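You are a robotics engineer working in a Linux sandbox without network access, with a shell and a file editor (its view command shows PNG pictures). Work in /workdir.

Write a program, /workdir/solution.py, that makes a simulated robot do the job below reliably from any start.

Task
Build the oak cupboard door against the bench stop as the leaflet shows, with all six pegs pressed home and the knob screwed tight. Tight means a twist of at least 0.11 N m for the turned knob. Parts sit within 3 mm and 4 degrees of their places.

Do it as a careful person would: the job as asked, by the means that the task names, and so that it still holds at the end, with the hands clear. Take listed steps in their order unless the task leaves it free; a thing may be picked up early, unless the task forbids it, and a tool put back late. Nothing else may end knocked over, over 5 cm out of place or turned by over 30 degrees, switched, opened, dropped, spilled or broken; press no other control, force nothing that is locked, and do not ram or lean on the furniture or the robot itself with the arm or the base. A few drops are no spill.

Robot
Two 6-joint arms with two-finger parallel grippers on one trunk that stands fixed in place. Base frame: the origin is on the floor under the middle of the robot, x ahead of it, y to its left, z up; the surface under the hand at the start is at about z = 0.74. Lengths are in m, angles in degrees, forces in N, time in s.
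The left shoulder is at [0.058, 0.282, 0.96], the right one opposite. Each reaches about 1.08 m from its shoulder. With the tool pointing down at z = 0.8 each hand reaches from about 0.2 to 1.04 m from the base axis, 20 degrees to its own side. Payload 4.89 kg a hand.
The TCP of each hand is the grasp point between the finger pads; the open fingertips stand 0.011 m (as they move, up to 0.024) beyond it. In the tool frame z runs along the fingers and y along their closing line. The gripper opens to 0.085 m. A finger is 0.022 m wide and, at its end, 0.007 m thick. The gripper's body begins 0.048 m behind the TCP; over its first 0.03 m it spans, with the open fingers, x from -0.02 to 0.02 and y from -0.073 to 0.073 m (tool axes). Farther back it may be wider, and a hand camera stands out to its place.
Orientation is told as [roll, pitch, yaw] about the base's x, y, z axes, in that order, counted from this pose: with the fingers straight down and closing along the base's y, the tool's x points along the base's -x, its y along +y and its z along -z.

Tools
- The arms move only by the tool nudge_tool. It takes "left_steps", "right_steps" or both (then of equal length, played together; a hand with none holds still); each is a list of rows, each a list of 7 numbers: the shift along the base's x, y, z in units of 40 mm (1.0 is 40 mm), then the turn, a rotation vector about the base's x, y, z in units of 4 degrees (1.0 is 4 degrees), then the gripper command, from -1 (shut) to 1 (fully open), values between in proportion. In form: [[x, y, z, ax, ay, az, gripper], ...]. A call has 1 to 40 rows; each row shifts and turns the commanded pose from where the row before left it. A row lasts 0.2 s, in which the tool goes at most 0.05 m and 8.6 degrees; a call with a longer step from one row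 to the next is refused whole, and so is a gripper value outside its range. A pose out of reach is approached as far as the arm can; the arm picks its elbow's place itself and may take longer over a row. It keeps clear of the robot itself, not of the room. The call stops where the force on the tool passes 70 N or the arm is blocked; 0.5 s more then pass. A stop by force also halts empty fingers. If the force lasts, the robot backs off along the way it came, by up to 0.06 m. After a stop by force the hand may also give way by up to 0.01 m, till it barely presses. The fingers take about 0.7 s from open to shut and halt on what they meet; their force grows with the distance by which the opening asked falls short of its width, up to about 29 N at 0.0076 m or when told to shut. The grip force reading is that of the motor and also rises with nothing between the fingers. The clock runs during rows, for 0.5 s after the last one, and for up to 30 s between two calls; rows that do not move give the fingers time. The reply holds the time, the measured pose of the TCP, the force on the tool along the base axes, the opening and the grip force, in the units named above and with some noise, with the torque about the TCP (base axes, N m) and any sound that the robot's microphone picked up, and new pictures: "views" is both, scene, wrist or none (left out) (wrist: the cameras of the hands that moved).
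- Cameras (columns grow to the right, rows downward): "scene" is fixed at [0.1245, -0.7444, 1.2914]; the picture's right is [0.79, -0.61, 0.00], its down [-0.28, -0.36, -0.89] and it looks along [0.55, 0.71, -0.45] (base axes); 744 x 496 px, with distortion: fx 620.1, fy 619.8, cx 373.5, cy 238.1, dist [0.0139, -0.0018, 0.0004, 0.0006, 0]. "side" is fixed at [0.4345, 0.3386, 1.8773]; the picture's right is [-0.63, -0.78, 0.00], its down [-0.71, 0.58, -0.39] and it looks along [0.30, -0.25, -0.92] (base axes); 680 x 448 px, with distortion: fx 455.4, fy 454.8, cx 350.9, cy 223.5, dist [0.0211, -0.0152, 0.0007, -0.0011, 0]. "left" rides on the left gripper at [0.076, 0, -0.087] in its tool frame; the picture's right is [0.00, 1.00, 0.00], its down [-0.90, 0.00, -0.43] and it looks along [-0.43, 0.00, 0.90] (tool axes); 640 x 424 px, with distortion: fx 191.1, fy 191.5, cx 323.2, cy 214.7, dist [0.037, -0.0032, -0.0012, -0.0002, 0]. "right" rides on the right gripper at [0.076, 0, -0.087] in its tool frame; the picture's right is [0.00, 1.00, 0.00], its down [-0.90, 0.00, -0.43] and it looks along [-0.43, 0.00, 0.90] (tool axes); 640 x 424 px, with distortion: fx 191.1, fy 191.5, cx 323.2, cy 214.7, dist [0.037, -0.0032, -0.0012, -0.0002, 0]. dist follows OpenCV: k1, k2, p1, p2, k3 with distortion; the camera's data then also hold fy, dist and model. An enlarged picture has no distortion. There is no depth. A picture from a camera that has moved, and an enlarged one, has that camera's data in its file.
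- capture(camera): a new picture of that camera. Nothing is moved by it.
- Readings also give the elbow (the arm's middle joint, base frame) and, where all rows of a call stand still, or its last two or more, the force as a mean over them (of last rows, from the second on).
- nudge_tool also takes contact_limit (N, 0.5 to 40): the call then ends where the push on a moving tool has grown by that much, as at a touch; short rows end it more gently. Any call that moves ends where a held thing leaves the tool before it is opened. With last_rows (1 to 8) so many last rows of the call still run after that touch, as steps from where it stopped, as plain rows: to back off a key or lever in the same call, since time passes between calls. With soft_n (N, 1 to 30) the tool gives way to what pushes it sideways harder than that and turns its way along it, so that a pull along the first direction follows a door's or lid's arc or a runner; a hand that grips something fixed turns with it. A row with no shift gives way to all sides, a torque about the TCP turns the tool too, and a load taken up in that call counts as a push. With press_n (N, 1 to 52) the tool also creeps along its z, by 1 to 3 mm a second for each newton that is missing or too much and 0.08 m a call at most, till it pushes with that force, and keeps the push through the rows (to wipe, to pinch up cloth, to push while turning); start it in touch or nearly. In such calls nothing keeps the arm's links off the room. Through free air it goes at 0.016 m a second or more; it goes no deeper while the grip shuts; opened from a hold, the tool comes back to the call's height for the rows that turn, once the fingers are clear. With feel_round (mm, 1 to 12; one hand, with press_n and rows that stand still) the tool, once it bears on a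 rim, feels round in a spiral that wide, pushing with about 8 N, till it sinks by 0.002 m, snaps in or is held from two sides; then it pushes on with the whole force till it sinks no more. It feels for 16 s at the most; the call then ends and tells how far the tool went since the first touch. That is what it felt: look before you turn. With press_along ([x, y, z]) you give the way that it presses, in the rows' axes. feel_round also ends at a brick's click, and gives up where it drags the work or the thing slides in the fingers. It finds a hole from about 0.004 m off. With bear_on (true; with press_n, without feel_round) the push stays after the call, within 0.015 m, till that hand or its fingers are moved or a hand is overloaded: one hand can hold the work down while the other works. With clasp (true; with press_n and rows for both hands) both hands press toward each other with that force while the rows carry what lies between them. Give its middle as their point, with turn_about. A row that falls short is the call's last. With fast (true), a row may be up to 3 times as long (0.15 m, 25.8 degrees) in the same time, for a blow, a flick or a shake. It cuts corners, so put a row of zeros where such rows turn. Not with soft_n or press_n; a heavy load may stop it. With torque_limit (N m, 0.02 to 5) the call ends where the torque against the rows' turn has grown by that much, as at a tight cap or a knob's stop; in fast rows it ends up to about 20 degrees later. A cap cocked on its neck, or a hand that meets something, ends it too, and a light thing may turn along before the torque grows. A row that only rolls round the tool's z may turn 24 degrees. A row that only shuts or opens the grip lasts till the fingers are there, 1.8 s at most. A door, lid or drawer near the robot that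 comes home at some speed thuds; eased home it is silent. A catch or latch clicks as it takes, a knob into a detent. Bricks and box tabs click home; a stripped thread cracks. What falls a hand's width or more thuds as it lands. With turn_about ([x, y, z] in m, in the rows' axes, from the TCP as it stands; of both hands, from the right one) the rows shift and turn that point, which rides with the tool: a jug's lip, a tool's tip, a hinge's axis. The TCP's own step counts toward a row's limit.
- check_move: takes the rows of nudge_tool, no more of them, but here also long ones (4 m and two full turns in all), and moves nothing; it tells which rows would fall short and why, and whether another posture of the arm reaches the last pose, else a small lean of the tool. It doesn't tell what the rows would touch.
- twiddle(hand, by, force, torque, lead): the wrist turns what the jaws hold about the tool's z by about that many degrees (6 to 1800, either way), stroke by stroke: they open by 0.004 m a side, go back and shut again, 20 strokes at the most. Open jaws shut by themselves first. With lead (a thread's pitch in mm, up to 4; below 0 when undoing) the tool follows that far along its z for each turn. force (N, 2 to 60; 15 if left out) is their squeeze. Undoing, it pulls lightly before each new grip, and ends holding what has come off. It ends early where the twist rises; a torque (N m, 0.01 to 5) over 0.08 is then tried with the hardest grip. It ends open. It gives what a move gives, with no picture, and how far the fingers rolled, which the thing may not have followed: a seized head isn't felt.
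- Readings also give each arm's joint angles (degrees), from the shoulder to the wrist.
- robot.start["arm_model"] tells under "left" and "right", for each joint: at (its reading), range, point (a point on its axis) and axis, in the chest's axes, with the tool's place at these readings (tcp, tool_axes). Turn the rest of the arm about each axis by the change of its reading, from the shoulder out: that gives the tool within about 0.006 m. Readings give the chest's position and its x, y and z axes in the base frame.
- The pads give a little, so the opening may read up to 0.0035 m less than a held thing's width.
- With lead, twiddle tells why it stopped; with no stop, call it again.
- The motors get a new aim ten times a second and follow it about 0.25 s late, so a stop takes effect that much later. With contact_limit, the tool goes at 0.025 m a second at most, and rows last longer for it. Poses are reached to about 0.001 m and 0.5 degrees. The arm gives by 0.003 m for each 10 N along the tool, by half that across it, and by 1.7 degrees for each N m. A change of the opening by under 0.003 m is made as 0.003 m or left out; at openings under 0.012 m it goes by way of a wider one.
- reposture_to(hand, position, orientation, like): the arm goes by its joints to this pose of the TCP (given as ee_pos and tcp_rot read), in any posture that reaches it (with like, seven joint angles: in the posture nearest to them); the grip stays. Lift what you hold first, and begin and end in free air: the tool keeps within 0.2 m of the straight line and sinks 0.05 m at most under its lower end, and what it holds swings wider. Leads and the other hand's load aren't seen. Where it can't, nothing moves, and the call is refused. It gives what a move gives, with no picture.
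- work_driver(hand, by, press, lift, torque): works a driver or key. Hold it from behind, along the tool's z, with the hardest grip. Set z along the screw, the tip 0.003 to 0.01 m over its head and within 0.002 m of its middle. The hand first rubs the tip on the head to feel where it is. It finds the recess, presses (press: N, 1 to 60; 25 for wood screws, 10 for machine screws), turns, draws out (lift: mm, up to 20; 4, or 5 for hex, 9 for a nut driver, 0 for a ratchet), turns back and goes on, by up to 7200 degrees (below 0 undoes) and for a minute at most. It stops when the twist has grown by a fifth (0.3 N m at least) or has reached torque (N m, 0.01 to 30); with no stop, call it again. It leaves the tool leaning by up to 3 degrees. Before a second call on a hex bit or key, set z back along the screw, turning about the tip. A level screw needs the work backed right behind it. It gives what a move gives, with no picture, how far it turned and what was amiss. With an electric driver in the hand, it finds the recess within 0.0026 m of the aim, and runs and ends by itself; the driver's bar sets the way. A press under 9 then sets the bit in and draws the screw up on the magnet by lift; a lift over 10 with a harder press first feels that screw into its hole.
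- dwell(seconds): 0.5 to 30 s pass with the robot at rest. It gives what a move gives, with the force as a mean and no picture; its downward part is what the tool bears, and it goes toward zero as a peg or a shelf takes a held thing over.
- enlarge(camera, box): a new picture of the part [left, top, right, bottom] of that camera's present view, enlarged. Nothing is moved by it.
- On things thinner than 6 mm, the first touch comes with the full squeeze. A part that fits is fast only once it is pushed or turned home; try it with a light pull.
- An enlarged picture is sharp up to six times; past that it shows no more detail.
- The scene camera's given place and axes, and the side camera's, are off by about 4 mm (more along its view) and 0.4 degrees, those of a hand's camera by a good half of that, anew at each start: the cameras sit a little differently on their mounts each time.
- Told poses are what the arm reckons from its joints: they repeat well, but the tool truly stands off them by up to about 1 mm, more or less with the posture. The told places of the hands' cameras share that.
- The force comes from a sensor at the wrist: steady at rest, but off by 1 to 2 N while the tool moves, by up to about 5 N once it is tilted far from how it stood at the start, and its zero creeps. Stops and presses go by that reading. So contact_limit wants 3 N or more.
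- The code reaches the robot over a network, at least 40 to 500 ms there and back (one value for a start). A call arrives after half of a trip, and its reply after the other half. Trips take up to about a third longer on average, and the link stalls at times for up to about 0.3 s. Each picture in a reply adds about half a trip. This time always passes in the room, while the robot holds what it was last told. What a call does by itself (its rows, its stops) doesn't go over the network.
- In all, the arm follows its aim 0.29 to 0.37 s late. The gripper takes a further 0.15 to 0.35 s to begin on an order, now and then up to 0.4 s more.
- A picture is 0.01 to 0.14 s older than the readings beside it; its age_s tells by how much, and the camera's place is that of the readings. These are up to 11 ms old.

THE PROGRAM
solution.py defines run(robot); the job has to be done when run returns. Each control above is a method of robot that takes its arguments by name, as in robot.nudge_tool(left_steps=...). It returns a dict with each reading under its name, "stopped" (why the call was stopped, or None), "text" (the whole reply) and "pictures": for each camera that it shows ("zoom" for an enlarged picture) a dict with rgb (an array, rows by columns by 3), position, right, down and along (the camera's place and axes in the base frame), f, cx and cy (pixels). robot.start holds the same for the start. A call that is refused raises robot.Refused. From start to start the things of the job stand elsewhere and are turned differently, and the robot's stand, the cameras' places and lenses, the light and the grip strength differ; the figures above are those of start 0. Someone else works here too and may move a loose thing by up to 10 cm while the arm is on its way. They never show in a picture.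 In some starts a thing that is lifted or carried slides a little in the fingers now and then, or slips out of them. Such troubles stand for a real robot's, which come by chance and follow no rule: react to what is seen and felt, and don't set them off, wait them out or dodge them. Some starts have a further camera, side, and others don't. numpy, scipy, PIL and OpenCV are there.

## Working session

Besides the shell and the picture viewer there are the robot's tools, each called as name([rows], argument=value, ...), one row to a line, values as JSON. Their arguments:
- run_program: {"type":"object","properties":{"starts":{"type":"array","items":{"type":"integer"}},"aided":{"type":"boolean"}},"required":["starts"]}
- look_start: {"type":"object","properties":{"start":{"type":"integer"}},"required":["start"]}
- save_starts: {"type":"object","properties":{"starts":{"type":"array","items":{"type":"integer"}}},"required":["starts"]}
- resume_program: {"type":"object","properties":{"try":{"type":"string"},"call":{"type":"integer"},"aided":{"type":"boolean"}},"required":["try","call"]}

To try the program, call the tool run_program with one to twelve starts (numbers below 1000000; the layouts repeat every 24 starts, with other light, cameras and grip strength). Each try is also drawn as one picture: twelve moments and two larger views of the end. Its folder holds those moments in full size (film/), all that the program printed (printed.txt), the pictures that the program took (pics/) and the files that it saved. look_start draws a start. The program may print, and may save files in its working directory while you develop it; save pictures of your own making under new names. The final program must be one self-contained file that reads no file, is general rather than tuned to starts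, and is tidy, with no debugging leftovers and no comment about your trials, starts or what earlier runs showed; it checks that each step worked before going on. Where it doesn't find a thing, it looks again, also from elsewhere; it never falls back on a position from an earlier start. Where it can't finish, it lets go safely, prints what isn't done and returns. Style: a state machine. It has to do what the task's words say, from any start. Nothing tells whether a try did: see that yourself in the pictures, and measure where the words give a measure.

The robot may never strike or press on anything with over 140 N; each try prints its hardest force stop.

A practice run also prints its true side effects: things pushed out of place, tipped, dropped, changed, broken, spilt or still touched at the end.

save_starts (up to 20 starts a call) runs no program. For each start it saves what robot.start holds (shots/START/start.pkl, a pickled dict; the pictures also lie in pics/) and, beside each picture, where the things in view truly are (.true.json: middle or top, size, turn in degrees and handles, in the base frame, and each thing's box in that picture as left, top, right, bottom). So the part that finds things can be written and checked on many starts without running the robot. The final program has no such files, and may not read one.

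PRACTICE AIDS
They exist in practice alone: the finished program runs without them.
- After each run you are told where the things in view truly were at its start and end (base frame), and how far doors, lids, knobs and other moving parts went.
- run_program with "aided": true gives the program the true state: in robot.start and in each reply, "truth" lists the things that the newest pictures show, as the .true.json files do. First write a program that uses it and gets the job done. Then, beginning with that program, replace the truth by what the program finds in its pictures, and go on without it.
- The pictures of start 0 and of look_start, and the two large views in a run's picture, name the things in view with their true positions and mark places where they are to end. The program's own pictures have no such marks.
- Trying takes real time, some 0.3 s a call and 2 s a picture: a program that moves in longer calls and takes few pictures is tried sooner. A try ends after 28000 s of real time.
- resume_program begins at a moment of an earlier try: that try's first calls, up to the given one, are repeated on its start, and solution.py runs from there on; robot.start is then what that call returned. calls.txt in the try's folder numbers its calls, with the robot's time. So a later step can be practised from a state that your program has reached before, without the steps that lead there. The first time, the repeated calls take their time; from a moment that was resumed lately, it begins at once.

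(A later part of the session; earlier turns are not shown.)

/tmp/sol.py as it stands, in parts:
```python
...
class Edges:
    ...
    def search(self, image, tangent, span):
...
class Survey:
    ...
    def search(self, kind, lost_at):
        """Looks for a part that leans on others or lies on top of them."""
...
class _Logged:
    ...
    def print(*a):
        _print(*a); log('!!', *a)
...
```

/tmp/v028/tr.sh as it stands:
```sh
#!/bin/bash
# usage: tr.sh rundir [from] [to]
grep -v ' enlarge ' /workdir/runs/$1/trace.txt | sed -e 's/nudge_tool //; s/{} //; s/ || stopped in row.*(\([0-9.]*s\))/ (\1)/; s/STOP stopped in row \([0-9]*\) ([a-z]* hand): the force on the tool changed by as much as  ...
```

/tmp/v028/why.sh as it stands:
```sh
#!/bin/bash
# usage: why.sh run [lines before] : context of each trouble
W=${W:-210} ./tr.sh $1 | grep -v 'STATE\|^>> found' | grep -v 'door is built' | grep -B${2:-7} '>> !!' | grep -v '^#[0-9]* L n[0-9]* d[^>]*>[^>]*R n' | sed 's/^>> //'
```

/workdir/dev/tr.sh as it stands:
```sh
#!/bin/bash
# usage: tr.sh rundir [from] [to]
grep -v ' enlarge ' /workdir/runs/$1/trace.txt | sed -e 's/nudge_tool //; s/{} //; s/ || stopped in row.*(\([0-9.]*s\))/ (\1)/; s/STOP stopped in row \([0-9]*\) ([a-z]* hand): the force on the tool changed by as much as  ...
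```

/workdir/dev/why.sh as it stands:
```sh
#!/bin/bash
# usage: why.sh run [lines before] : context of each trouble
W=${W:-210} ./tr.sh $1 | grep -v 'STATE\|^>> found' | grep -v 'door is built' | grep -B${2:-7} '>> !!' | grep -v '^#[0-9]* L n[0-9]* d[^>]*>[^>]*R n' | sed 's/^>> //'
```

run_program(starts=[18,0,9,15,5,7])

```text
start 18: the program ran to its end; ended at 2550 s after 1284 calls; force stops 1, the hardest at 70 N; side effects: none; picture: runs/030_start18/film.png
truly, at the start (base frame, m): closing stile middle [0.702, 0.143, 0.755], turned -157.0 degrees; end rail middle [1.04, 0.417, 0.75], turned -169.0 degrees; middle rail middle [0.713, 0.286, 0.75], turned -83.0 degrees; end rail middle [0.754, 0.532, 0.75], turned -79.0 degrees; tongued board middle [0.626, -0.091, 0.75], turned 55.0 degrees; tongued board middle [0.595, -0.314, 0.75], turned 99.0 degrees; tongued board middle [0.826, -0.229, 0.75], turned -4.0 degrees; tongued board middle [0.698, -0.336, 0.75], turned 84.0 degrees; tongued board middle [0.748, -0.029, 0.75], turned -89.0 degrees; tongued board middle [0.914, -0.345, 0.75], turned 33.0 degrees; joint peg middle [0.838, 0.404, 0.762], turned -92.0 degrees; joint peg middle [0.743, 0.387, 0.747], turned 72.0 degrees; joint peg middle [0.936, 0.167, 0.747], turned -114.0 degrees; joint peg middle [0.88, 0.402, 0.762], turned -92.0 degrees; joint peg middle [0.878, 0.357, 0.762], turned -92.0 degrees; joint peg middle [0.859, 0.253, 0.747], turned -163.0 degrees
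truly, at the end (base frame, m): closing stile middle [0.718, 0.05, 0.755], turned 90.0 degrees; end rail middle [0.799, 0.175, 0.75], turned -90.0 degrees; middle rail middle [0.799, 0.05, 0.75], turned -90.0 degrees; end rail middle [0.8, -0.075, 0.75], turned 90.0 degrees; tongued board middle [0.84, 0.113, 0.75], turned 90.0 degrees; tongued board middle [0.8, -0.012, 0.75], turned 90.0 degrees; tongued board middle [0.76, -0.012, 0.75], turned -90.0 degrees; tongued board middle [0.8, 0.113, 0.75], turned 90.0 degrees; tongued board middle [0.84, -0.012, 0.75], turned -90.0 degrees; tongued board middle [0.76, 0.113, 0.75], turned -90.0 degrees; joint peg middle [0.875, 0.174, 0.76], turned -153.0 degrees; joint peg middle [0.876, -0.076, 0.76], turned 93.0 degrees; joint peg middle [0.64, -0.192, 0.758], turned 122.0 degrees; joint peg middle [0.723, 0.175, 0.76], turned 67.0 degrees; joint peg middle [0.875, 0.049, 0.76], turned -92.0 degrees; joint peg middle [0.723, 0.05, 0.76], turned 90.0 degrees
the rails in the hinge stile: the rail was pushed aside and has to be looked for
the pegs in the hinge stile: stopped in row 5 (right hand): the force on the tool passed its limit at 70 N (the readings are from after the stop); the commanded pose is now the measured one
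the pegs in the hinge stile: the way in was not found
Looking again for: peg
Looking again for: peg
the pegs in the hinge stile: the way in was not found
Looking again for: peg
Looking again for: peg
the pegs in the hinge stile: the peg is not where it was
Looking again for: peg
Looking again for: peg
the pegs in the hinge stile: the peg was pushed aside and has to be looked for
Looking again for: peg
the boards in their grooves: the peg was pushed aside and has to be looked for
the boards in their grooves: the peg was pushed aside and has to be looked for
the closing stile on the rails: the stile is not home
the closing stile on the rails: the stile is not home
the pegs in the closing stile: the peg was pushed aside and has to be looked for
the pegs in the closing stile: the stile is not where it was
the pegs in the closing stile: the stile is not where it was
the pegs in the closing stile: the stile is not where it was
the pegs in the closing stile: the stile is not where it was
the pegs in the closing stile: the stile is not where it was
the pegs in the closing stile: the stile is not where it was
the pegs in the closing stile: the stile is not where it was
the pegs in the closing stile: the stile is not where it was
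Not done: the pegs in the closing stile; the knob screwed tight; the door against the stop

start 0: the program ran to its end; ended at 1454 s after 552 calls; force stops 0; side effects: none; picture: runs/030_start0/film.png
truly, at the start (base frame, m): closing stile middle [0.544, 0.102, 0.755], turned 91.0 degrees; end rail middle [0.676, 0.403, 0.75], turned -6.0 degrees; middle rail middle [0.686, 0.007, 0.75], turned -59.0 degrees; end rail middle [0.897, 0.421, 0.75], turned 10.0 degrees; tongued board middle [0.57, -0.21, 0.75], turned 174.0 degrees; tongued board middle [0.566, -0.334, 0.75], turned -141.0 degrees; tongued board middle [0.658, -0.135, 0.75], turned 87.0 degrees; tongued board middle [0.685, -0.285, 0.75], turned -110.0 degrees; tongued board middle [0.73, -0.157, 0.75], turned -87.0 degrees; tongued board middle [0.883, -0.37, 0.75], turned -29.0 degrees; joint peg middle [0.745, 0.424, 0.747], turned 65.0 degrees; joint peg middle [0.853, 0.239, 0.747], turned -71.0 degrees; joint peg middle [0.779, 0.295, 0.762], turned -90.0 degrees; joint peg middle [0.821, 0.385, 0.762], turned -90.0 degrees; joint peg middle [0.821, 0.34, 0.762], turned -90.0 degrees; joint peg middle [0.915, 0.289, 0.747], turned 35.0 degrees
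truly, at the end (base frame, m): closing stile middle [0.669, 0.05, 0.755], turned 90.0 degrees; end rail middle [0.75, 0.175, 0.75], turned -90.0 degrees; middle rail middle [0.75, 0.05, 0.75], turned -90.0 degrees; end rail middle [0.75, -0.075, 0.75], turned 90.0 degrees; tongued board middle [0.79, 0.112, 0.75], turned -90.0 degrees; tongued board middle [0.71, -0.013, 0.75], turned 90.0 degrees; tongued board middle [0.75, 0.112, 0.75], turned 90.0 degrees; tongued board middle [0.75, -0.013, 0.75], turned -90.0 degrees; tongued board middle [0.79, -0.013, 0.75], turned 90.0 degrees; tongued board middle [0.71, 0.112, 0.75], turned -90.0 degrees; joint peg middle [0.674, -0.075, 0.76], turned 61.0 degrees; joint peg middle [0.674, 0.175, 0.76], turned -60.0 degrees; joint peg middle [0.826, 0.05, 0.76], turned -90.0 degrees; joint peg middle [0.674, 0.05, 0.76], turned -90.0 degrees; joint peg middle [0.826, 0.175, 0.76], turned -91.0 degrees; joint peg middle [0.826, -0.075, 0.76], turned 80.0 degrees
the rails in the hinge stile: the board is not where it was
the rails in the hinge stile: stopped in row 7 (right hand): the held thing left the tool; the commanded pose is now the measured one
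the boards in their grooves: stopped in row 6 (right hand): the held thing left the tool; the commanded pose is now the measured one
the closing stile on the rails: the stile is not home
The door is built.

start 9: the program ran to its end; ended at 1429 s after 596 calls; force stops 0; side effects: none; picture: runs/030_start9/film.png
truly, at the start (base frame, m): closing stile middle [0.741, -0.024, 0.755], turned 93.0 degrees; end rail middle [0.686, 0.267, 0.75], turned -145.0 degrees; middle rail middle [0.604, 0.065, 0.75], turned 20.0 degrees; end rail middle [0.731, 0.534, 0.75], turned 28.0 degrees; tongued board middle [0.614, -0.208, 0.75], turned 52.0 degrees; tongued board middle [0.675, -0.36, 0.75], turned 131.0 degrees; tongued board middle [0.718, -0.242, 0.75], turned -89.0 degrees; tongued board middle [0.872, -0.511, 0.75], turned 21.0 degrees; tongued board middle [0.833, -0.219, 0.75], turned 103.0 degrees; tongued board middle [0.949, -0.339, 0.75], turned 145.0 degrees; joint peg middle [0.952, 0.434, 0.747], turned -35.0 degrees; joint peg middle [0.933, 0.165, 0.747], turned -56.0 degrees; joint peg middle [0.828, 0.173, 0.747], turned 51.0 degrees; joint peg middle [0.84, 0.388, 0.747], turned -66.0 degrees; joint peg middle [1.07, 0.207, 0.747], turned -64.0 degrees; joint peg middle [0.908, 0.249, 0.747], turned -38.0 degrees
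truly, at the end (base frame, m): closing stile middle [0.719, 0.001, 0.755], turned 90.0 degrees; end rail middle [0.8, 0.125, 0.75], turned -90.0 degrees; middle rail middle [0.8, 0.0, 0.75], turned 90.0 degrees; end rail middle [0.8, -0.125, 0.75], turned 90.0 degrees; tongued board middle [0.84, -0.062, 0.75], turned 90.0 degrees; tongued board middle [0.8, 0.063, 0.75], turned 90.0 degrees; tongued board middle [0.84, 0.063, 0.75], turned -90.0 degrees; tongued board middle [0.76, 0.063, 0.75], turned -90.0 degrees; tongued board middle [0.8, -0.062, 0.75], turned 90.0 degrees; tongued board middle [0.76, -0.062, 0.75], turned 90.0 degrees; joint peg middle [0.876, 0.126, 0.76], turned 80.0 degrees; joint peg middle [0.724, 0.001, 0.76], turned -82.0 degrees; joint peg middle [0.876, 0.001, 0.76], turned 95.0 degrees; joint peg middle [0.876, -0.124, 0.76], turned 102.0 degrees; joint peg middle [0.724, 0.126, 0.76], turned -56.0 degrees; joint peg middle [0.724, -0.124, 0.76], turned 41.0 degrees
the closing stile on the rails: the stile is not home
the pegs in the closing stile: the peg was pushed aside and has to be looked for
the pegs in the closing stile: the peg was pushed aside and has to be looked for
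the pegs in the closing stile: the fingers missed the peg
The door is built.

start 15: the program ran to its end; ended at 1269 s after 563 calls; force stops 0; side effects: none; picture: runs/030_start15/film.png
truly, at the start (base frame, m): closing stile middle [0.656, 0.108, 0.755], turned 137.0 degrees; end rail middle [0.619, 0.334, 0.75], turned -94.0 degrees; middle rail middle [0.635, 0.265, 0.75], turned -90.0 degrees; end rail middle [0.783, 0.543, 0.75], turned 130.0 degrees; tongued board middle [0.532, -0.112, 0.75], turned -82.0 degrees; tongued board middle [0.577, -0.273, 0.75], turned 8.0 degrees; tongued board middle [0.618, -0.134, 0.75], turned -100.0 degrees; tongued board middle [0.678, -0.256, 0.75], turned -102.0 degrees; tongued board middle [0.729, -0.125, 0.75], turned -28.0 degrees; tongued board middle [0.88, -0.252, 0.75], turned -104.0 degrees; joint peg middle [0.681, 0.437, 0.747], turned 10.0 degrees; joint peg middle [0.743, 0.365, 0.747], turned 84.0 degrees; joint peg middle [0.787, 0.311, 0.762], turned -90.0 degrees; joint peg middle [1.008, 0.377, 0.747], turned 87.0 degrees; joint peg middle [0.9, 0.351, 0.747], turned 146.0 degrees; joint peg middle [0.815, 0.248, 0.747], turned 39.0 degrees
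truly, at the end (base frame, m): closing stile middle [0.669, 0.05, 0.755], turned 90.0 degrees; end rail middle [0.75, 0.174, 0.75], turned -90.0 degrees; middle rail middle [0.75, 0.049, 0.75], turned -90.0 degrees; end rail middle [0.75, -0.076, 0.75], turned 90.0 degrees; tongued board middle [0.79, 0.112, 0.75], turned -90.0 degrees; tongued board middle [0.75, -0.013, 0.75], turned -90.0 degrees; tongued board middle [0.79, -0.013, 0.75], turned -90.0 degrees; tongued board middle [0.71, -0.014, 0.75], turned -90.0 degrees; tongued board middle [0.75, 0.112, 0.75], turned -90.0 degrees; tongued board middle [0.71, 0.112, 0.75], turned -90.0 degrees; joint peg middle [0.674, 0.05, 0.76], turned 17.0 degrees; joint peg middle [0.826, -0.075, 0.76], turned 81.0 degrees; joint peg middle [0.826, 0.05, 0.76], turned -90.0 degrees; joint peg middle [0.674, 0.175, 0.76], turned 83.0 degrees; joint peg middle [0.826, 0.175, 0.76], turned 122.0 degrees; joint peg middle [0.674, -0.075, 0.76], turned 23.0 degrees
the closing stile on the rails: the stile is not home
the closing stile on the rails: the stile is not home
the door against the stop: the stile is not home
The door is built.

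start 5: the program ran to its end; ended at 1164 s after 546 calls; force stops 0; side effects: none; picture: runs/030_start5/film.png
truly, at the start (base frame, m): closing stile middle [0.482, 0.089, 0.755], turned 91.0 degrees; end rail middle [0.639, 0.024, 0.75], turned 157.0 degrees; middle rail middle [0.572, 0.326, 0.75], turned -69.0 degrees; end rail middle [0.579, 0.504, 0.75], turned -36.0 degrees; tongued board middle [0.52, -0.195, 0.75], turned 86.0 degrees; tongued board middle [0.59, -0.493, 0.75], turned 79.0 degrees; tongued board middle [0.599, -0.183, 0.75], turned -70.0 degrees; tongued board middle [0.582, -0.327, 0.75], turned -83.0 degrees; tongued board middle [0.708, -0.242, 0.75], turned -84.0 degrees; tongued board middle [0.82, -0.372, 0.75], turned -30.0 degrees; joint peg middle [0.701, 0.443, 0.747], turned 23.0 degrees; joint peg middle [0.705, 0.325, 0.762], turned -99.0 degrees; joint peg middle [0.698, 0.28, 0.762], turned -99.0 degrees; joint peg middle [0.766, 0.43, 0.747], turned -128.0 degrees; joint peg middle [0.747, 0.318, 0.762], turned -99.0 degrees; joint peg middle [0.815, 0.296, 0.747], turned -170.0 degrees
truly, at the end (base frame, m): closing stile middle [0.619, 0.049, 0.755], turned 90.0 degrees; end rail middle [0.7, -0.076, 0.75], turned 90.0 degrees; middle rail middle [0.7, 0.049, 0.75], turned -90.0 degrees; end rail middle [0.7, 0.174, 0.75], turned -90.0 degrees; tongued board middle [0.74, 0.111, 0.75], turned 91.0 degrees; tongued board middle [0.66, 0.111, 0.75], turned 91.0 degrees; tongued board middle [0.741, -0.014, 0.75], turned -90.0 degrees; tongued board middle [0.7, 0.111, 0.75], turned -89.0 degrees; tongued board middle [0.701, -0.014, 0.75], turned -90.0 degrees; tongued board middle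 [0.66, -0.014, 0.75], turned -90.0 degrees; joint peg middle [0.624, 0.049, 0.76], turned 29.0 degrees; joint peg middle [0.776, 0.175, 0.76], turned -99.0 degrees; joint peg middle [0.776, 0.05, 0.76], turned -100.0 degrees; joint peg middle [0.624, 0.174, 0.76], turned -120.0 degrees; joint peg middle [0.776, -0.075, 0.76], turned -99.0 degrees; joint peg middle [0.624, -0.076, 0.76], turned 44.0 degrees
the rails in the hinge stile: stopped in row 8 (left hand): the held thing left the tool; the commanded pose is now the measured one
the rails in the hinge stile: the rail is not where it was
the door against the stop: the stile is not home
The door is built.

start 7: the program ran to its end; ended at 1190 s after 579 calls; force stops 0; side effects: none; picture: runs/030_start7/film.png
truly, at the start (base frame, m): closing stile middle [0.492, 0.023, 0.755], turned 92.0 degrees; end rail middle [0.568, 0.341, 0.75], turned -86.0 degrees; middle rail middle [0.589, 0.256, 0.75], turned -94.0 degrees; end rail middle [0.661, 0.51, 0.75], turned -74.0 degrees; tongued board middle [0.514, -0.211, 0.75], turned -163.0 degrees; tongued board middle [0.549, -0.369, 0.75], turned -98.0 degrees; tongued board middle [0.718, 0.004, 0.75], turned -92.0 degrees; tongued board middle [0.626, -0.36, 0.75], turned -102.0 degrees; tongued board middle [0.667, -0.173, 0.75], turned 73.0 degrees; tongued board middle [0.721, -0.338, 0.75], turned -110.0 degrees; joint peg middle [0.687, 0.381, 0.747], turned -110.0 degrees; joint peg middle [0.729, 0.34, 0.762], turned -90.0 degrees; joint peg middle [0.625, 0.107, 0.747], turned 144.0 degrees; joint peg middle [0.786, 0.431, 0.747], turned 155.0 degrees; joint peg middle [0.942, 0.334, 0.747], turned 34.0 degrees; joint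 peg middle [0.826, 0.306, 0.747], turned -26.0 degrees
truly, at the end (base frame, m): closing stile middle [0.619, 0.05, 0.755], turned 90.0 degrees; end rail middle [0.7, 0.175, 0.75], turned -90.0 degrees; middle rail middle [0.7, 0.05, 0.75], turned -90.0 degrees; end rail middle [0.7, -0.075, 0.75], turned 90.0 degrees; tongued board middle [0.74, 0.112, 0.75], turned 90.0 degrees; tongued board middle [0.66, 0.112, 0.75], turned -90.0 degrees; tongued board middle [0.7, -0.013, 0.75], turned 90.0 degrees; tongued board middle [0.66, -0.013, 0.75], turned -90.0 degrees; tongued board middle [0.74, -0.013, 0.75], turned 90.0 degrees; tongued board middle [0.7, 0.112, 0.75], turned -90.0 degrees; joint peg middle [0.776, 0.175, 0.76], turned -118.0 degrees; joint peg middle [0.776, 0.05, 0.76], turned -90.0 degrees; joint peg middle [0.776, -0.075, 0.76], turned 107.0 degrees; joint peg middle [0.624, -0.075, 0.76], turned 123.0 degrees; joint peg middle [0.624, 0.175, 0.76], turned 22.0 degrees; joint peg middle [0.624, 0.05, 0.76], turned -64.0 degrees
calibrating the cameras: the left camera could not be calibrated
the door against the stop: the stile is not home
The door is built.
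```

```bash
cd /workdir/dev; for s in 0 9 15 5 7 18; do echo "== $s"; grep 'TEST\|>> !! .*not home' /workdir/runs/030_start$s/trace.txt | uniq | cut -c4-110 | tr -s ' ' | head -12| paste -sd'|'; done; ./why.sh 030_start18 8 | cut -c1-200 | sed -n 10,42p
```

```text
== 0
TEST rack -1|!! the closing stile on the rails: the stile is not home|TEST y [-1.42900e-01 2.70000e-03 8.99097e+01] [-0.0011 -0.001 -0.0814]|TEST y [-1.42500e-01 8.00000e-04 8.99792e+01] [-0.0011 -0.001 -0.0137]|TEST rack 1|TEST y [-1.42200e-01 -2.50000e-03 9.00409e+01] [-0.0006 -0.0008 -0.0294]|TEST y [-1.41600e-01 -4.00000e-04 9.01714e+01] [-0.0009 -0.0008 0.1936]
== 9
TEST rack -1|TEST y [-1.42700e-01 4.00000e-03 8.99336e+01] [-0.001 -0.0006 0.037 ]|!! the closing stile on the rails: the stile is not home|TEST y [-1.43100e-01 1.10000e-03 8.97835e+01] [-0.0012 -0.0006 -0.0181]|TEST rack 1|TEST y [-1.42600e-01 -2.40000e-03 9.00177e+01] [-0.001 -0.0011 0.0123]|TEST y [-1.41500e-01 4.00000e-04 8.99149e+01] [-0.0007 -0.001 -0.0871]
== 15
TEST rack -1|!! the closing stile on the rails: the stile is not home|TEST y [-1.43000e-01 4.40000e-03 8.98961e+01] [-0.0012 0.0005 0.0081]|!! the closing stile on the rails: the stile is not home|TEST y [-1.43100e-01 7.00000e-04 8.98915e+01] [-0.0013 0.0008 -0.0131]|TEST rack 1|!! the door against the stop: the stile is not home|TEST y [-1.42300e-01 -3.10000e-03 8.99292e+01] [-0.0009 0.0005 0.0039]|TEST y [-1.4190e-01 1.0000e-04 8.9959e+01] [-0.0012 0.0004 -0.054 ]
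== 5
TEST rack -1|TEST y [-1.42700e-01 2.80000e-03 8.99262e+01] [-0.0015 -0.0002 0.0107]|TEST y [-1.42700e-01 -1.10000e-03 9.00299e+01] [-0.0016 -0. 0.0569]|TEST rack 1|!! the door against the stop: the stile is not home|TEST y [-1.42500e-01 -2.70000e-03 8.99175e+01] [-0.0011 -0.0001 -0.0596]|TEST y [-1.41700e-01 -9.00000e-04 9.03038e+01] [-9.00e-04 -2.00e-04 2.97e-01]
== 7
TEST rack -1|TEST y [-1.42400e-01 2.10000e-03 8.98149e+01] [-0.0012 -0.0004 -0.1525]|TEST y [-1.42400e-01 -1.20000e-03 8.99203e+01] [-0.0011 -0.0004 -0.0518]|TEST rack 1|!! the door against the stop: the stile is not home|TEST y [-1.42400e-01 -2.60000e-03 9.00793e+01] [-0.0012 -0.0006 0.0526]|TEST y [-1.41800e-01 -4.00000e-04 9.01645e+01] [-0.0011 -0.0004 0.1809]
== 18
TEST rack -1|!! the closing stile on the rails: the stile is not home|TEST y [-1.44600e-01 4.10000e-03 8.99995e+01] [-0.0011 0.001 -0.0011]|!! the closing stile on the rails: the stile is not home|TEST y [-1.56400e-01 8.00000e-04 8.98533e+01] [-0.001 0.0007 -0.1442]
--
#201 {cl4} L n1 d[0.1,-0.1,-9.0] g-1.00 -> [0.8723,-0.0564,0.7961] [0.1,-45.2,-80.0] F[-1.0,0.0,1.1] gap 0.0133 t=424.2
#202 {cl18} L n1 d[-0.0,0.3,-7.4] g-1.00 -> [0.8724,-0.0563,0.789] [0.0,-45.3,-80.0] F[-1.9,0.4,3.8] gap 0.0133 t=425.4
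#203 L n1 d[0.0,0.0,0.0] g-0.43 -> [0.8724,-0.0562,0.7889] [0.0,-45.3,-79.9] F[-1.7,0.7,-0.4] gap 0.0242 t=427.9
#204 L n22 d[-372.4,606.3,160.6] g1.00 -> [0.4997,0.5506,0.9484] [-0.3,0.1,-0.3] F[-0.1,1.1,-0.8] gap 0.085 t=433.4
#205 R n19 d[375.3,473.9,-120.4] g-1.00 -> [0.8762,-0.0766,0.8305] [0.2,0.1,-0.1] F[0.5,0.1,-0.3] gap 0.0 t=438.3
#206 {cl4} R n2 d[0.1,-0.2,-35.2] g-1.00 -> [0.8766,-0.0766,0.8086] [0.2,0.1,-0.1] F[0.4,0.0,-0.4] gap 0.0 t=440.5 TOUCH
#207 R n10 d[-0.1,-0.5,-15.7] g-1.00 -> [0.877,-0.0769,0.8062] [0.0,-0.1,-0.1] F[-3.2,-0.3,21.0] gap 0.0 t=443.4
#208 R n6 d[0.0,0.0,-5.0] g-1.00 -> [0.8768,-0.077,0.8023] [-0.1,0.1,-0.1] F[-0.3,-0.3,1.2] gap 0.0 t=445.1 STOP stopped in row 5 (right hand): the force on the tool passed its limit at 70 N (the read
!! the pegs in the hinge stile: stopped in row 5 (right hand): the force on the tool passed its limit at 70 N (the readings are from after the stop); the commanded pose is now the measured one
--
#274 L n3 d[1.9,-3.7,-3.2] g-1.00 -> [0.8716,-0.0765,0.8124] [0.4,-19.7,0.0] F[-2.6,2.6,3.7] gap 0.0129 t=554.5 || stops so far: 1,the hardest at 70 N
#275 {cl4} L n1 d[0.4,-1.4,-12.1] g-1.00 -> [0.8721,-0.0769,0.8123] [0.4,-19.8,-0.1] F[-1.9,1.5,0.8] gap 0.0129 t=555.9 TOUCH || stops so far: 1,the hardest at 70 N
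#276 L n3 d[-0.1,2.6,-3.0] g-1.00 -> [0.8718,-0.0753,0.8123] [-0.3,-20.3,0.1] F[-2.4,-1.8,4.1] gap 0.0129 t=557.5 || stops so far: 1,the hardest at 70 N
#277 {cl4} L n1 d[0.2,1.0,-12.0] g-1.00 -> [0.872,-0.075,0.8123] [-0.3,-20.3,0.1] F[-2.0,0.2,0.8] gap 0.0129 t=558.8 TOUCH || stops so far: 1,the hardest at 70 N
#278 L n3 d[-7.2,-4.7,-3.0] g-1.00 -> [0.8656,-0.0786,0.8123] [0.4,-19.9,0.0] F[0.1,2.9,4.6] gap 0.0129 t=560.4 || stops so far: 1,the hardest at 70 N
#279 {cl4} L n1 d[-0.8,-1.1,-12.0] g-1.00 -> [0.8655,-0.0789,0.8123] [0.3,-20.1,0.0] F[-0.4,0.7,0.6] gap 0.0129 t=561.8 TOUCH || stops so far: 1,the hardest at 70 N
#280 L n3 d[-0.7,6.4,-3.0] g-1.00 -> [0.864,-0.0728,0.8124] [-0.2,-19.8,-0.3] F[-1.7,-1.3,4.0] gap 0.0129 t=563.3 || stops so far: 1,the hardest at 70 N
#281 {cl4} L n1 d[0.8,0.3,-12.1] g-1.00 -> [0.8642,-0.0728,0.8124] [-0.2,-19.9,-0.3] F[-0.7,-0.9,0.3] gap 0.0129 t=564.6 TOUCH || stops so far: 1,the hardest at 70 N
!! the pegs in the hinge stile: the way in was not found
--
fit stile v 297 (879.7 49.4 0.0 y-90.3 p-0 r0) d [-0.3,0.5,0.0] b1.00 f1.00 h0.47 l0.84 r0.76
fit rail v 297 (798.5 -75.8 0.0 y179.9 p-0 r0) d [0.9,-0.7,0.0] f0.67 h0.99 l1.00 r1.00
fit rail v 297 (799.5 174.1 0.0 y-179.8 p-0 r0) d [-0.6,-0.8,0.0] f1.00 h1.00 l1.00 r1.00
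fit rail v 297 (798.9 49.0 0.0 y0.1 p-0 r0) d [0.2,-1.0,0.0] b0.50 h0.98 l0.72 r0.94
!! Looking again for: peg
--
fit stile v 312 (879.6 49.4 0.0 y-90.5 p-0 r0) d [-0.2,0.1,0.0] b1.00 f1.00 h0.38 l0.84 r0.70
fit rail v 312 (798.1 -75.7 0.0 y179.9 p-0 r0) d [0.2,-0.2,0.0] f1.00 h0.93 l1.00 r0.97
fit rail v 312 (799.5 173.9 0.0 y-179.8 p-0 r0) d [-0.3,-0.4,0.0] f1.00 h0.94 l1.00 r1.00
fit rail v 312 (798.8 49.0 0.0 y0.1 p-0 r0) d [0.0,-0.2,0.0] b1.00 h0.94 l1.00 r1.00
!! Looking again for: peg
--
```

View /workdir/runs/030_start18/film.png

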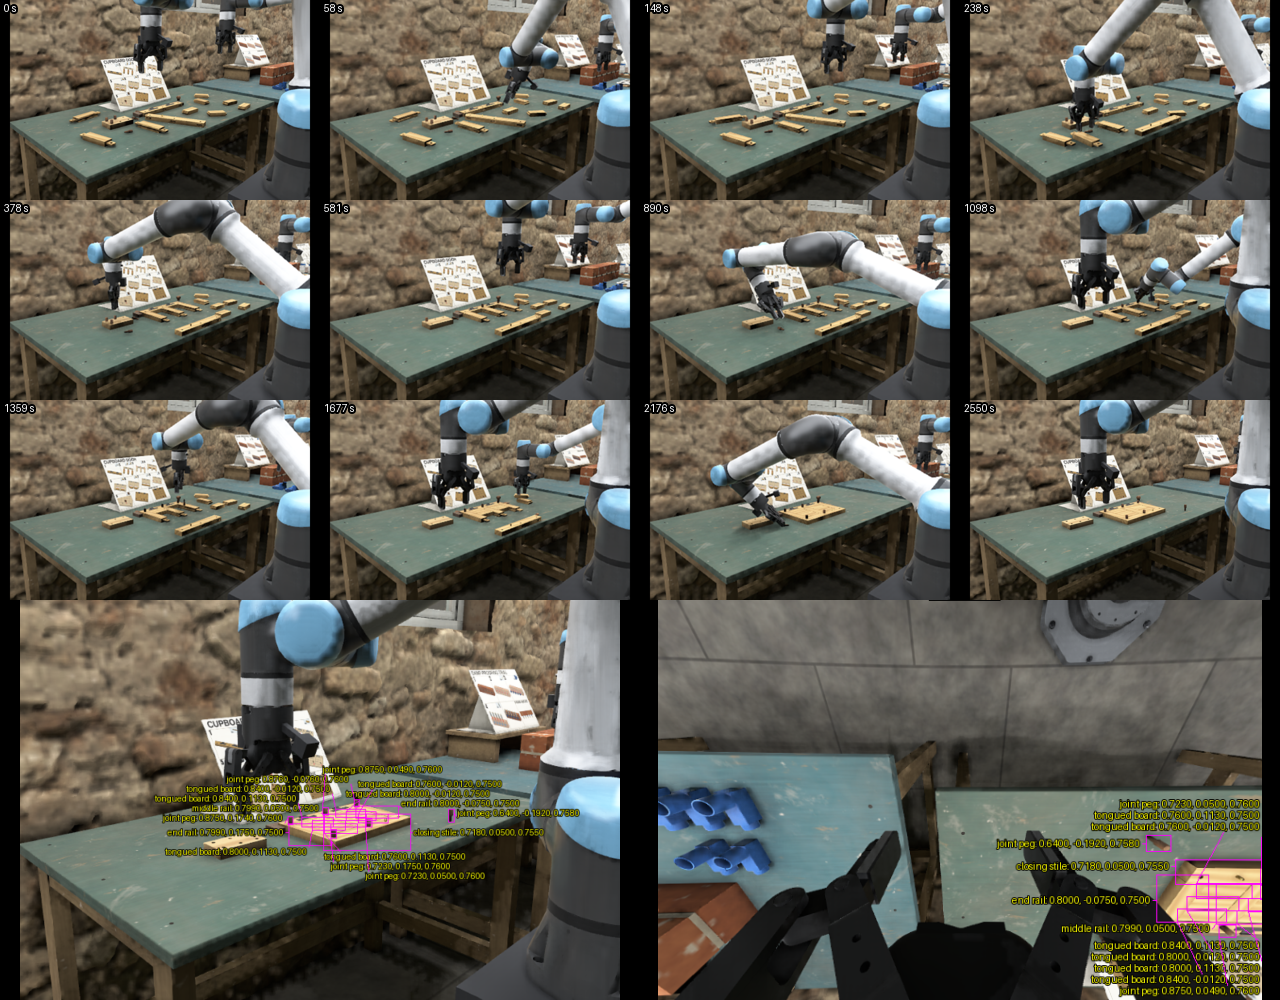

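```bash
cd /workdir/dev; grep '^>> \(!!\|found\|stand_peg\|lay \|start_knob\)' /workdir/runs/030_start18/trace.txt | sed -e 's/\(stile\|rack\|rail\|board\|knob\)([^)]*)[0-9.]* //g; s/^>> //; s/aim .* to/to/; s/ p-0 r0//g; s/ y[-0-9.]*//g' | grep -v 'lay rail\|lay board\|Looking' | cut -c1-200 | sed -n 5,48p; ./why.sh 030_start18 14 | grep -B14 'stile is not home' | grep 'fit stile\|!!\|cl15\|cl12\|cl30' | cut -c1-170
```

```text
stand_peg peg left (877.8 357.6 32.0 p90 r0) to (875.3 49.0 36.0 p90 r0) [-140.0, -0.0, -0.0]
stand_peg peg left (740.4 376.8 6.6) to (875.2 -76.0 36.0 p90 r0) [-80.0, 45.0, -0.0]
!! the pegs in the hinge stile: stopped in row 5 (right hand): the force on the tool passed its limit at 70 N (the readings are from after the stop); the commanded pose is now the measured one
found 4.3s peg(879.7 402.2 32.0 p90 r0)0.81 peg(837.2 404.4 32.0 p90 r0)0.49 peg(868.4 255.0 6.6)0.94 peg(938.8 175.2 6.6)0.92 peg(875.6 -75.4 30.5 p-81 r-0)0.64 missing {}
stand_peg peg left (837.2 404.4 32.0 p90 r0) to (875.2 -76.2 36.0 p90 r0) [-0.0, 20.0, 0.0]
!! the pegs in the hinge stile: the way in was not found
found 5.9s peg(879.7 402.7 32.0 p90 r0)0.59 peg(868.7 254.8 6.6)0.99 peg(939.3 175.5 6.6)0.92 missing {'peg': 2}
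found 4.9s peg(879.1 401.5 32.0 p90 r0)0.53 peg(868.6 255.1 6.6)0.99 peg(939.7 175.3 6.6)0.80 missing {'peg': 2}
found 5.7s peg(880.2 402.2 32.0 p90 r0)0.76 peg(868.6 255.3 6.6)0.95 peg(938.9 175.2 6.6)0.90 missing {'peg': 2}
stand_peg peg left (880.2 402.2 32.0 p90 r0) to (874.0 -75.4 36.0 p90 r0) [-20.0, 20.0, 0.0]
!! the pegs in the hinge stile: the way in was not found
found 5.5s peg(868.6 254.9 6.6)0.94 peg(767.1 -181.4 6.6)0.80 peg(939.1 175.4 6.6)0.77 missing {'peg': 2}
found 6.1s peg(868.7 254.8 6.6)0.94 peg(767.6 -181.3 6.6)0.91 peg(939.4 175.3 6.6)0.88 peg(799.9 -164.5 9.8 p-87 r3)0.93 missing {'peg': 1}
found 9.7s peg(868.5 254.8 6.6)0.96 peg(939.3 175.6 6.6)0.87 peg(799.5 -164.7 9.8 p-87 r3)0.79 peg(767.6 -181.7 6.6)0.75 missing {'peg': 1}
lay peg left (868.5 254.8 6.6) to (740.0 330.0 6.3) [0.0, 0.0, 0.0]
stand_peg peg left (740.6 327.5 6.3) to (875.6 -76.4 36.0 p90 r0) [-0.0, 45.0, -0.0]
stand_peg peg left (870.6 -74.7 44.7 p89 r0) to (875.6 -76.4 36.0 p90 r0) [-40.0, 19.0, -0.0]
!! the pegs in the hinge stile: the peg is not where it was
found 4.6s peg(799.8 -164.5 9.8 p-87 r3)0.94 peg(767.9 -181.3 6.6)0.88 peg(939.6 175.4 6.6)0.87 peg(860.4 -71.7 26.8 p-4 r-4)0.69 missing {'peg': 1}
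found 3.9s peg(799.3 -164.7 9.8 p-87 r3)0.93 peg(938.7 175.6 6.6)0.92 peg(767.6 -181.5 6.6)0.84 peg(859.9 -71.4 26.8 p-4 r-4)0.64 missing {'peg': 1}
found 3.1s peg(939.4 175.7 6.6)0.91 peg(767.2 -181.3 6.6)0.86 peg(800.0 -165.2 9.8 p-87 r3)0.75 peg(860.4 -71.4 26.8 p-4 r-4)0.71 missing {'peg': 1}
lay peg right (767.2 -181.3 6.6) to (640.0 -190.0 6.3) [0.0, 0.0, 0.0]
stand_peg peg right (639.9 -189.7 6.3) to (875.7 -76.1 36.0 p90 r0) [-20.0, 45.0, 0.0]
!! the pegs in the hinge stile: the peg was pushed aside and has to be looked for
found 3.4s peg(938.7 175.4 6.6)0.90 peg(788.1 -153.9 6.6)0.86 peg(797.3 20.4 6.6)0.70 missing {'peg': 1}
found 3.9s peg(939.0 175.2 6.6)0.84 peg(788.1 -154.0 6.6)0.78 peg(797.5 20.2 6.6)0.66 peg(819.3 -61.0 31.0 p-85 r4)0.68 missing {}
stand_peg peg right (788.1 -154.0 6.6) to (875.6 174.9 36.0 p90 r0) [-0.0, 45.0, 0.0]
!! the boards in their grooves: the peg was pushed aside and has to be looked for
found 2.1s peg(939.4 175.5 6.6)0.92 peg(877.6 -139.3 6.6)0.88 peg(797.1 20.3 6.6)0.69 missing {}
!! the boards in their grooves: the peg was pushed aside and has to be looked for
found 2.0s peg(939.2 175.4 6.6)0.89 peg(877.3 -138.6 6.6)0.87 peg(716.3 28.1 6.6)0.80 missing {}
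lay peg left (716.3 28.1 6.6) to (620.0 -90.0 6.3) [0.0, 0.0, 0.0]
lay stile left (580.1 110.1 0.0) to (680.4 47.4 0.0) [90.0, 0.0, 0.0]
!! the closing stile on the rails: the stile is not home
found 1.7s peg(620.1 -90.0 6.6)0.98 peg(877.4 -139.5 6.6)0.93 peg(939.0 175.6 6.6)0.90 missing {}
!! the closing stile on the rails: the stile is not home
found 1.7s peg(939.1 175.1 6.6)0.92 peg(620.2 -89.9 6.6)0.91 peg(877.3 -138.9 6.6)0.80 missing {}
stand_peg peg right (620.2 -89.9 6.6) to (717.8 49.7 36.0 p90 r0) [-60.0, 45.0, 0.0]
lay peg right (877.3 -138.9 6.6) to (760.0 -170.0 6.3) [-90.0, -45.0, 0.0]
stand_peg peg right (762.1 -170.7 6.3) to (717.8 176.3 36.0 p90 r0) [100.0, 45.0, 0.0]
!! the pegs in the closing stile: the peg was pushed aside and has to be looked for
found 1.4s peg(943.5 229.5 6.6)0.84 missing {}
lay peg left (943.5 229.5 6.6) to (760.0 290.0 6.3) [45.0, 20.0, 0.0]
stand_peg peg left (760.3 290.7 6.3) to (699.5 -78.5 36.0 p90 r0) [40.0, 45.0, 0.0]
fit stile v 894 (880.6 49.4 0.0 y-90.3 p-0 r0) d [-0.4,0.1,0.0] b1.00 f1.00 h0.15 l0.74 r0.39
fit stile v 894 (718.9 49.4 0.0 y90.0 p-0 r0) d [-0.6,0.4,0.0] b1.00 f1.00 h1.00 l1.00 r0.82
#897 {cl15} L n1 d[0.2,14.1,-0.2] g-1.00 -> [0.7183,-0.1025,0.7711] [0.0,0.0,89.8] F[-1.3,-3.7,-0.3] gap 0.0 t=1847.5 || stops so far: 1,the hardest at 70 N
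fit stile v 900 (881.2 49.1 0.0 y-90.0 p-0 r0) d [0.6,-0.2,0.0] b1.00 f1.00 h0.00 l0.71 r0.89
fit stile v 900 (718.0 53.2 0.0 y90.0 p-0 r0) d [-1.3,4.9,0.0] b1.00 f1.00 h1.00 l1.00 r0.96
!! the closing stile on the rails: the stile is not home
fit stile v 909 (881.0 49.0 0.0 y-90.0 p-0 r0) d [-0.3,-0.2,0.0] b1.00 f1.00 h0.14 l0.84 r0.87
#923 {cl15} L n1 d[-0.1,-13.9,-0.2] g-1.00 -> [0.7188,0.2056,0.7713] [0.3,0.3,-90.0] F[-0.1,0.8,0.5] gap 0.0 t=1893.6 || stops so far: 1,the hardest at 70 N
fit stile v 927 (881.4 50.0 0.0 y-89.8 p-0 r0) d [0.5,1.0,0.0] b1.00 f1.00 h0.00 l0.71 r0.93
fit stile v 927 (718.0 50.4 0.0 y90.0 p-0 r0) d [2.4,-3.3,0.0] b1.00 f0.00 h0.81 l1.00 r0.86
!! the closing stile on the rails: the stile is not home
```

```bash
cd /workdir/dev; cat > t7.py <<'EOF'
import re,glob,sys
for f in sorted(sum((glob.glob(f'/workdir/runs/{r}_*/trace.txt') for r in sys.argv[1:]),[])):
    L=[l for l in open(f) if l.startswith('#') and ' enlarge ' not in l]; out=[]
    for i,l in enumerate(L):
        if "'contact_limit': 4" in l and 'g-1.00' in l and 'gap 0.0 ' in l and 'STOP' in l and re.search(r'd\[\S+ \S+ -35\.',l):
            seq=[]
            for m in L[i:i+4]:
                dz=float(re.search(r'd\[\S+ \S+ (\S+)\]',m).group(1))
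                if dz>0: break
                z=float(re.search(r'-> \[\S+ \S+ (\S+)\]',m).group(1)); F=float(re.search(r' F\[\S+ \S+ (\S+)\]',m).group(1))
                seq.append(f'{(z-0.8019)*1e3:.1f}'+(f'/{F:.0f}' if m is not l else '')+('s' if 'snap' in m else '')+('STOP' if '70 N (the' in m else ''))
            out.append('>'.join(seq))
    print(f.split('/')[-2].replace('_start','_'),' '.join(out))
EOF
python3 t7.py 028 029 030; sed -n '/^#206 /,/^#209 /p' /workdir/runs/030_start18/trace.txt | cut -c1-420 | grep -v '^>>'
```

```text
028_0 6.3>-0.4/16s 12.0
028_10 
028_11 12.1
028_12 8.9>2.0/15s 6.1>-0.5/18s
028_13 5.5>-0.5/20s 12.4
028_14 
028_15 6.3>0.0/18s 6.2>-0.2/21s
028_16 6.0>-0.2/16s 6.1>-0.2/18s
028_4 6.3>-0.3/20s 11.2
028_6 5.1>-0.1/19s 12.1
028_8 11.7
028_9 5.2>-0.9/17s
029_1 9.6>1.4/14s
029_14 7.0>-0.5/16s 12.7
029_16 5.7>-0.1/15s 6.6>-0.4/20s 11.9
029_17 6.0>0.2/17s 12.2
029_18 
029_19 8.3>-0.2/18s 12.0
029_2 5.2>-1.2/24s 4.9>-1.5/18s
029_20 5.4>-0.4/17s 5.8>0.0/18s 12.0
029_21 6.5>-0.2/16s 12.4
029_22 7.0>-0.1/18s 6.8>-0.4/22s 7.6>-0.5/22s 8.7>-0.5/17s 12.1
029_23 6.1>-0.4/15s
029_3 12.4
030_0 5.5>-0.3/16s
030_15 6.2>-0.2/20s 7.5>-0.1/19s
030_18 6.7>4.3/21>0.4/1sSTOP
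030_5 12.2
030_7 5.9>-0.2/20s
030_9 4.8>-0.9/19s 12.2
#206 nudge_tool {'contact_limit': 4} R n2 d[0.1, -0.2, -35.2] g-1.00 -> [0.8766, -0.0766, 0.8086] [0.2, 0.1, -0.1] F[0.4, 0.0, -0.4] T[0.0, 0.06, 0.0] gap 0.0 t=440.5 STOP stopped in row 2 (right hand): the force on the tool changed by as much as was asked; the commanded pose now lies on the row's line, as far along as the tool got (2.3s)
#207 nudge_tool {} R n10 d[-0.1, -0.5, -15.7] g-1.00 -> [0.877, -0.0769, 0.8062] [0.0, -0.1, -0.1] F[-3.2, -0.3, 21.0] T[-0.02, 0.18, 0.02] gap 0.0 t=443.4 (4.0s)
#208 nudge_tool {} R n6 d[0.0, 0.0, -5.0] g-1.00 -> [0.8768, -0.077, 0.8023] [-0.1, 0.1, -0.1] F[-0.3, -0.3, 1.2] T[0.0, 0.02, 0.01] gap 0.0 t=445.1 STOP stopped in row 5 (right hand): the force on the tool passed its limit at 70 N (the readings are from after the stop); the commanded pose is now the measured one || heard: snap / stops so far: 1, the hardest at 70 N (3.2s)
#209 nudge_tool {} R n19 d[-375.5, -474.1, 148.0] g1.00 -> [0.5018, -0.5508, 0.9501] [0.1, -0.1, 0.0] F[0.4, -0.1, -0.3] T[0.01, 0.07, 0.0] gap 0.085 t=449.9 || stops so far: 1, the hardest at 70 N (4.4s)
```

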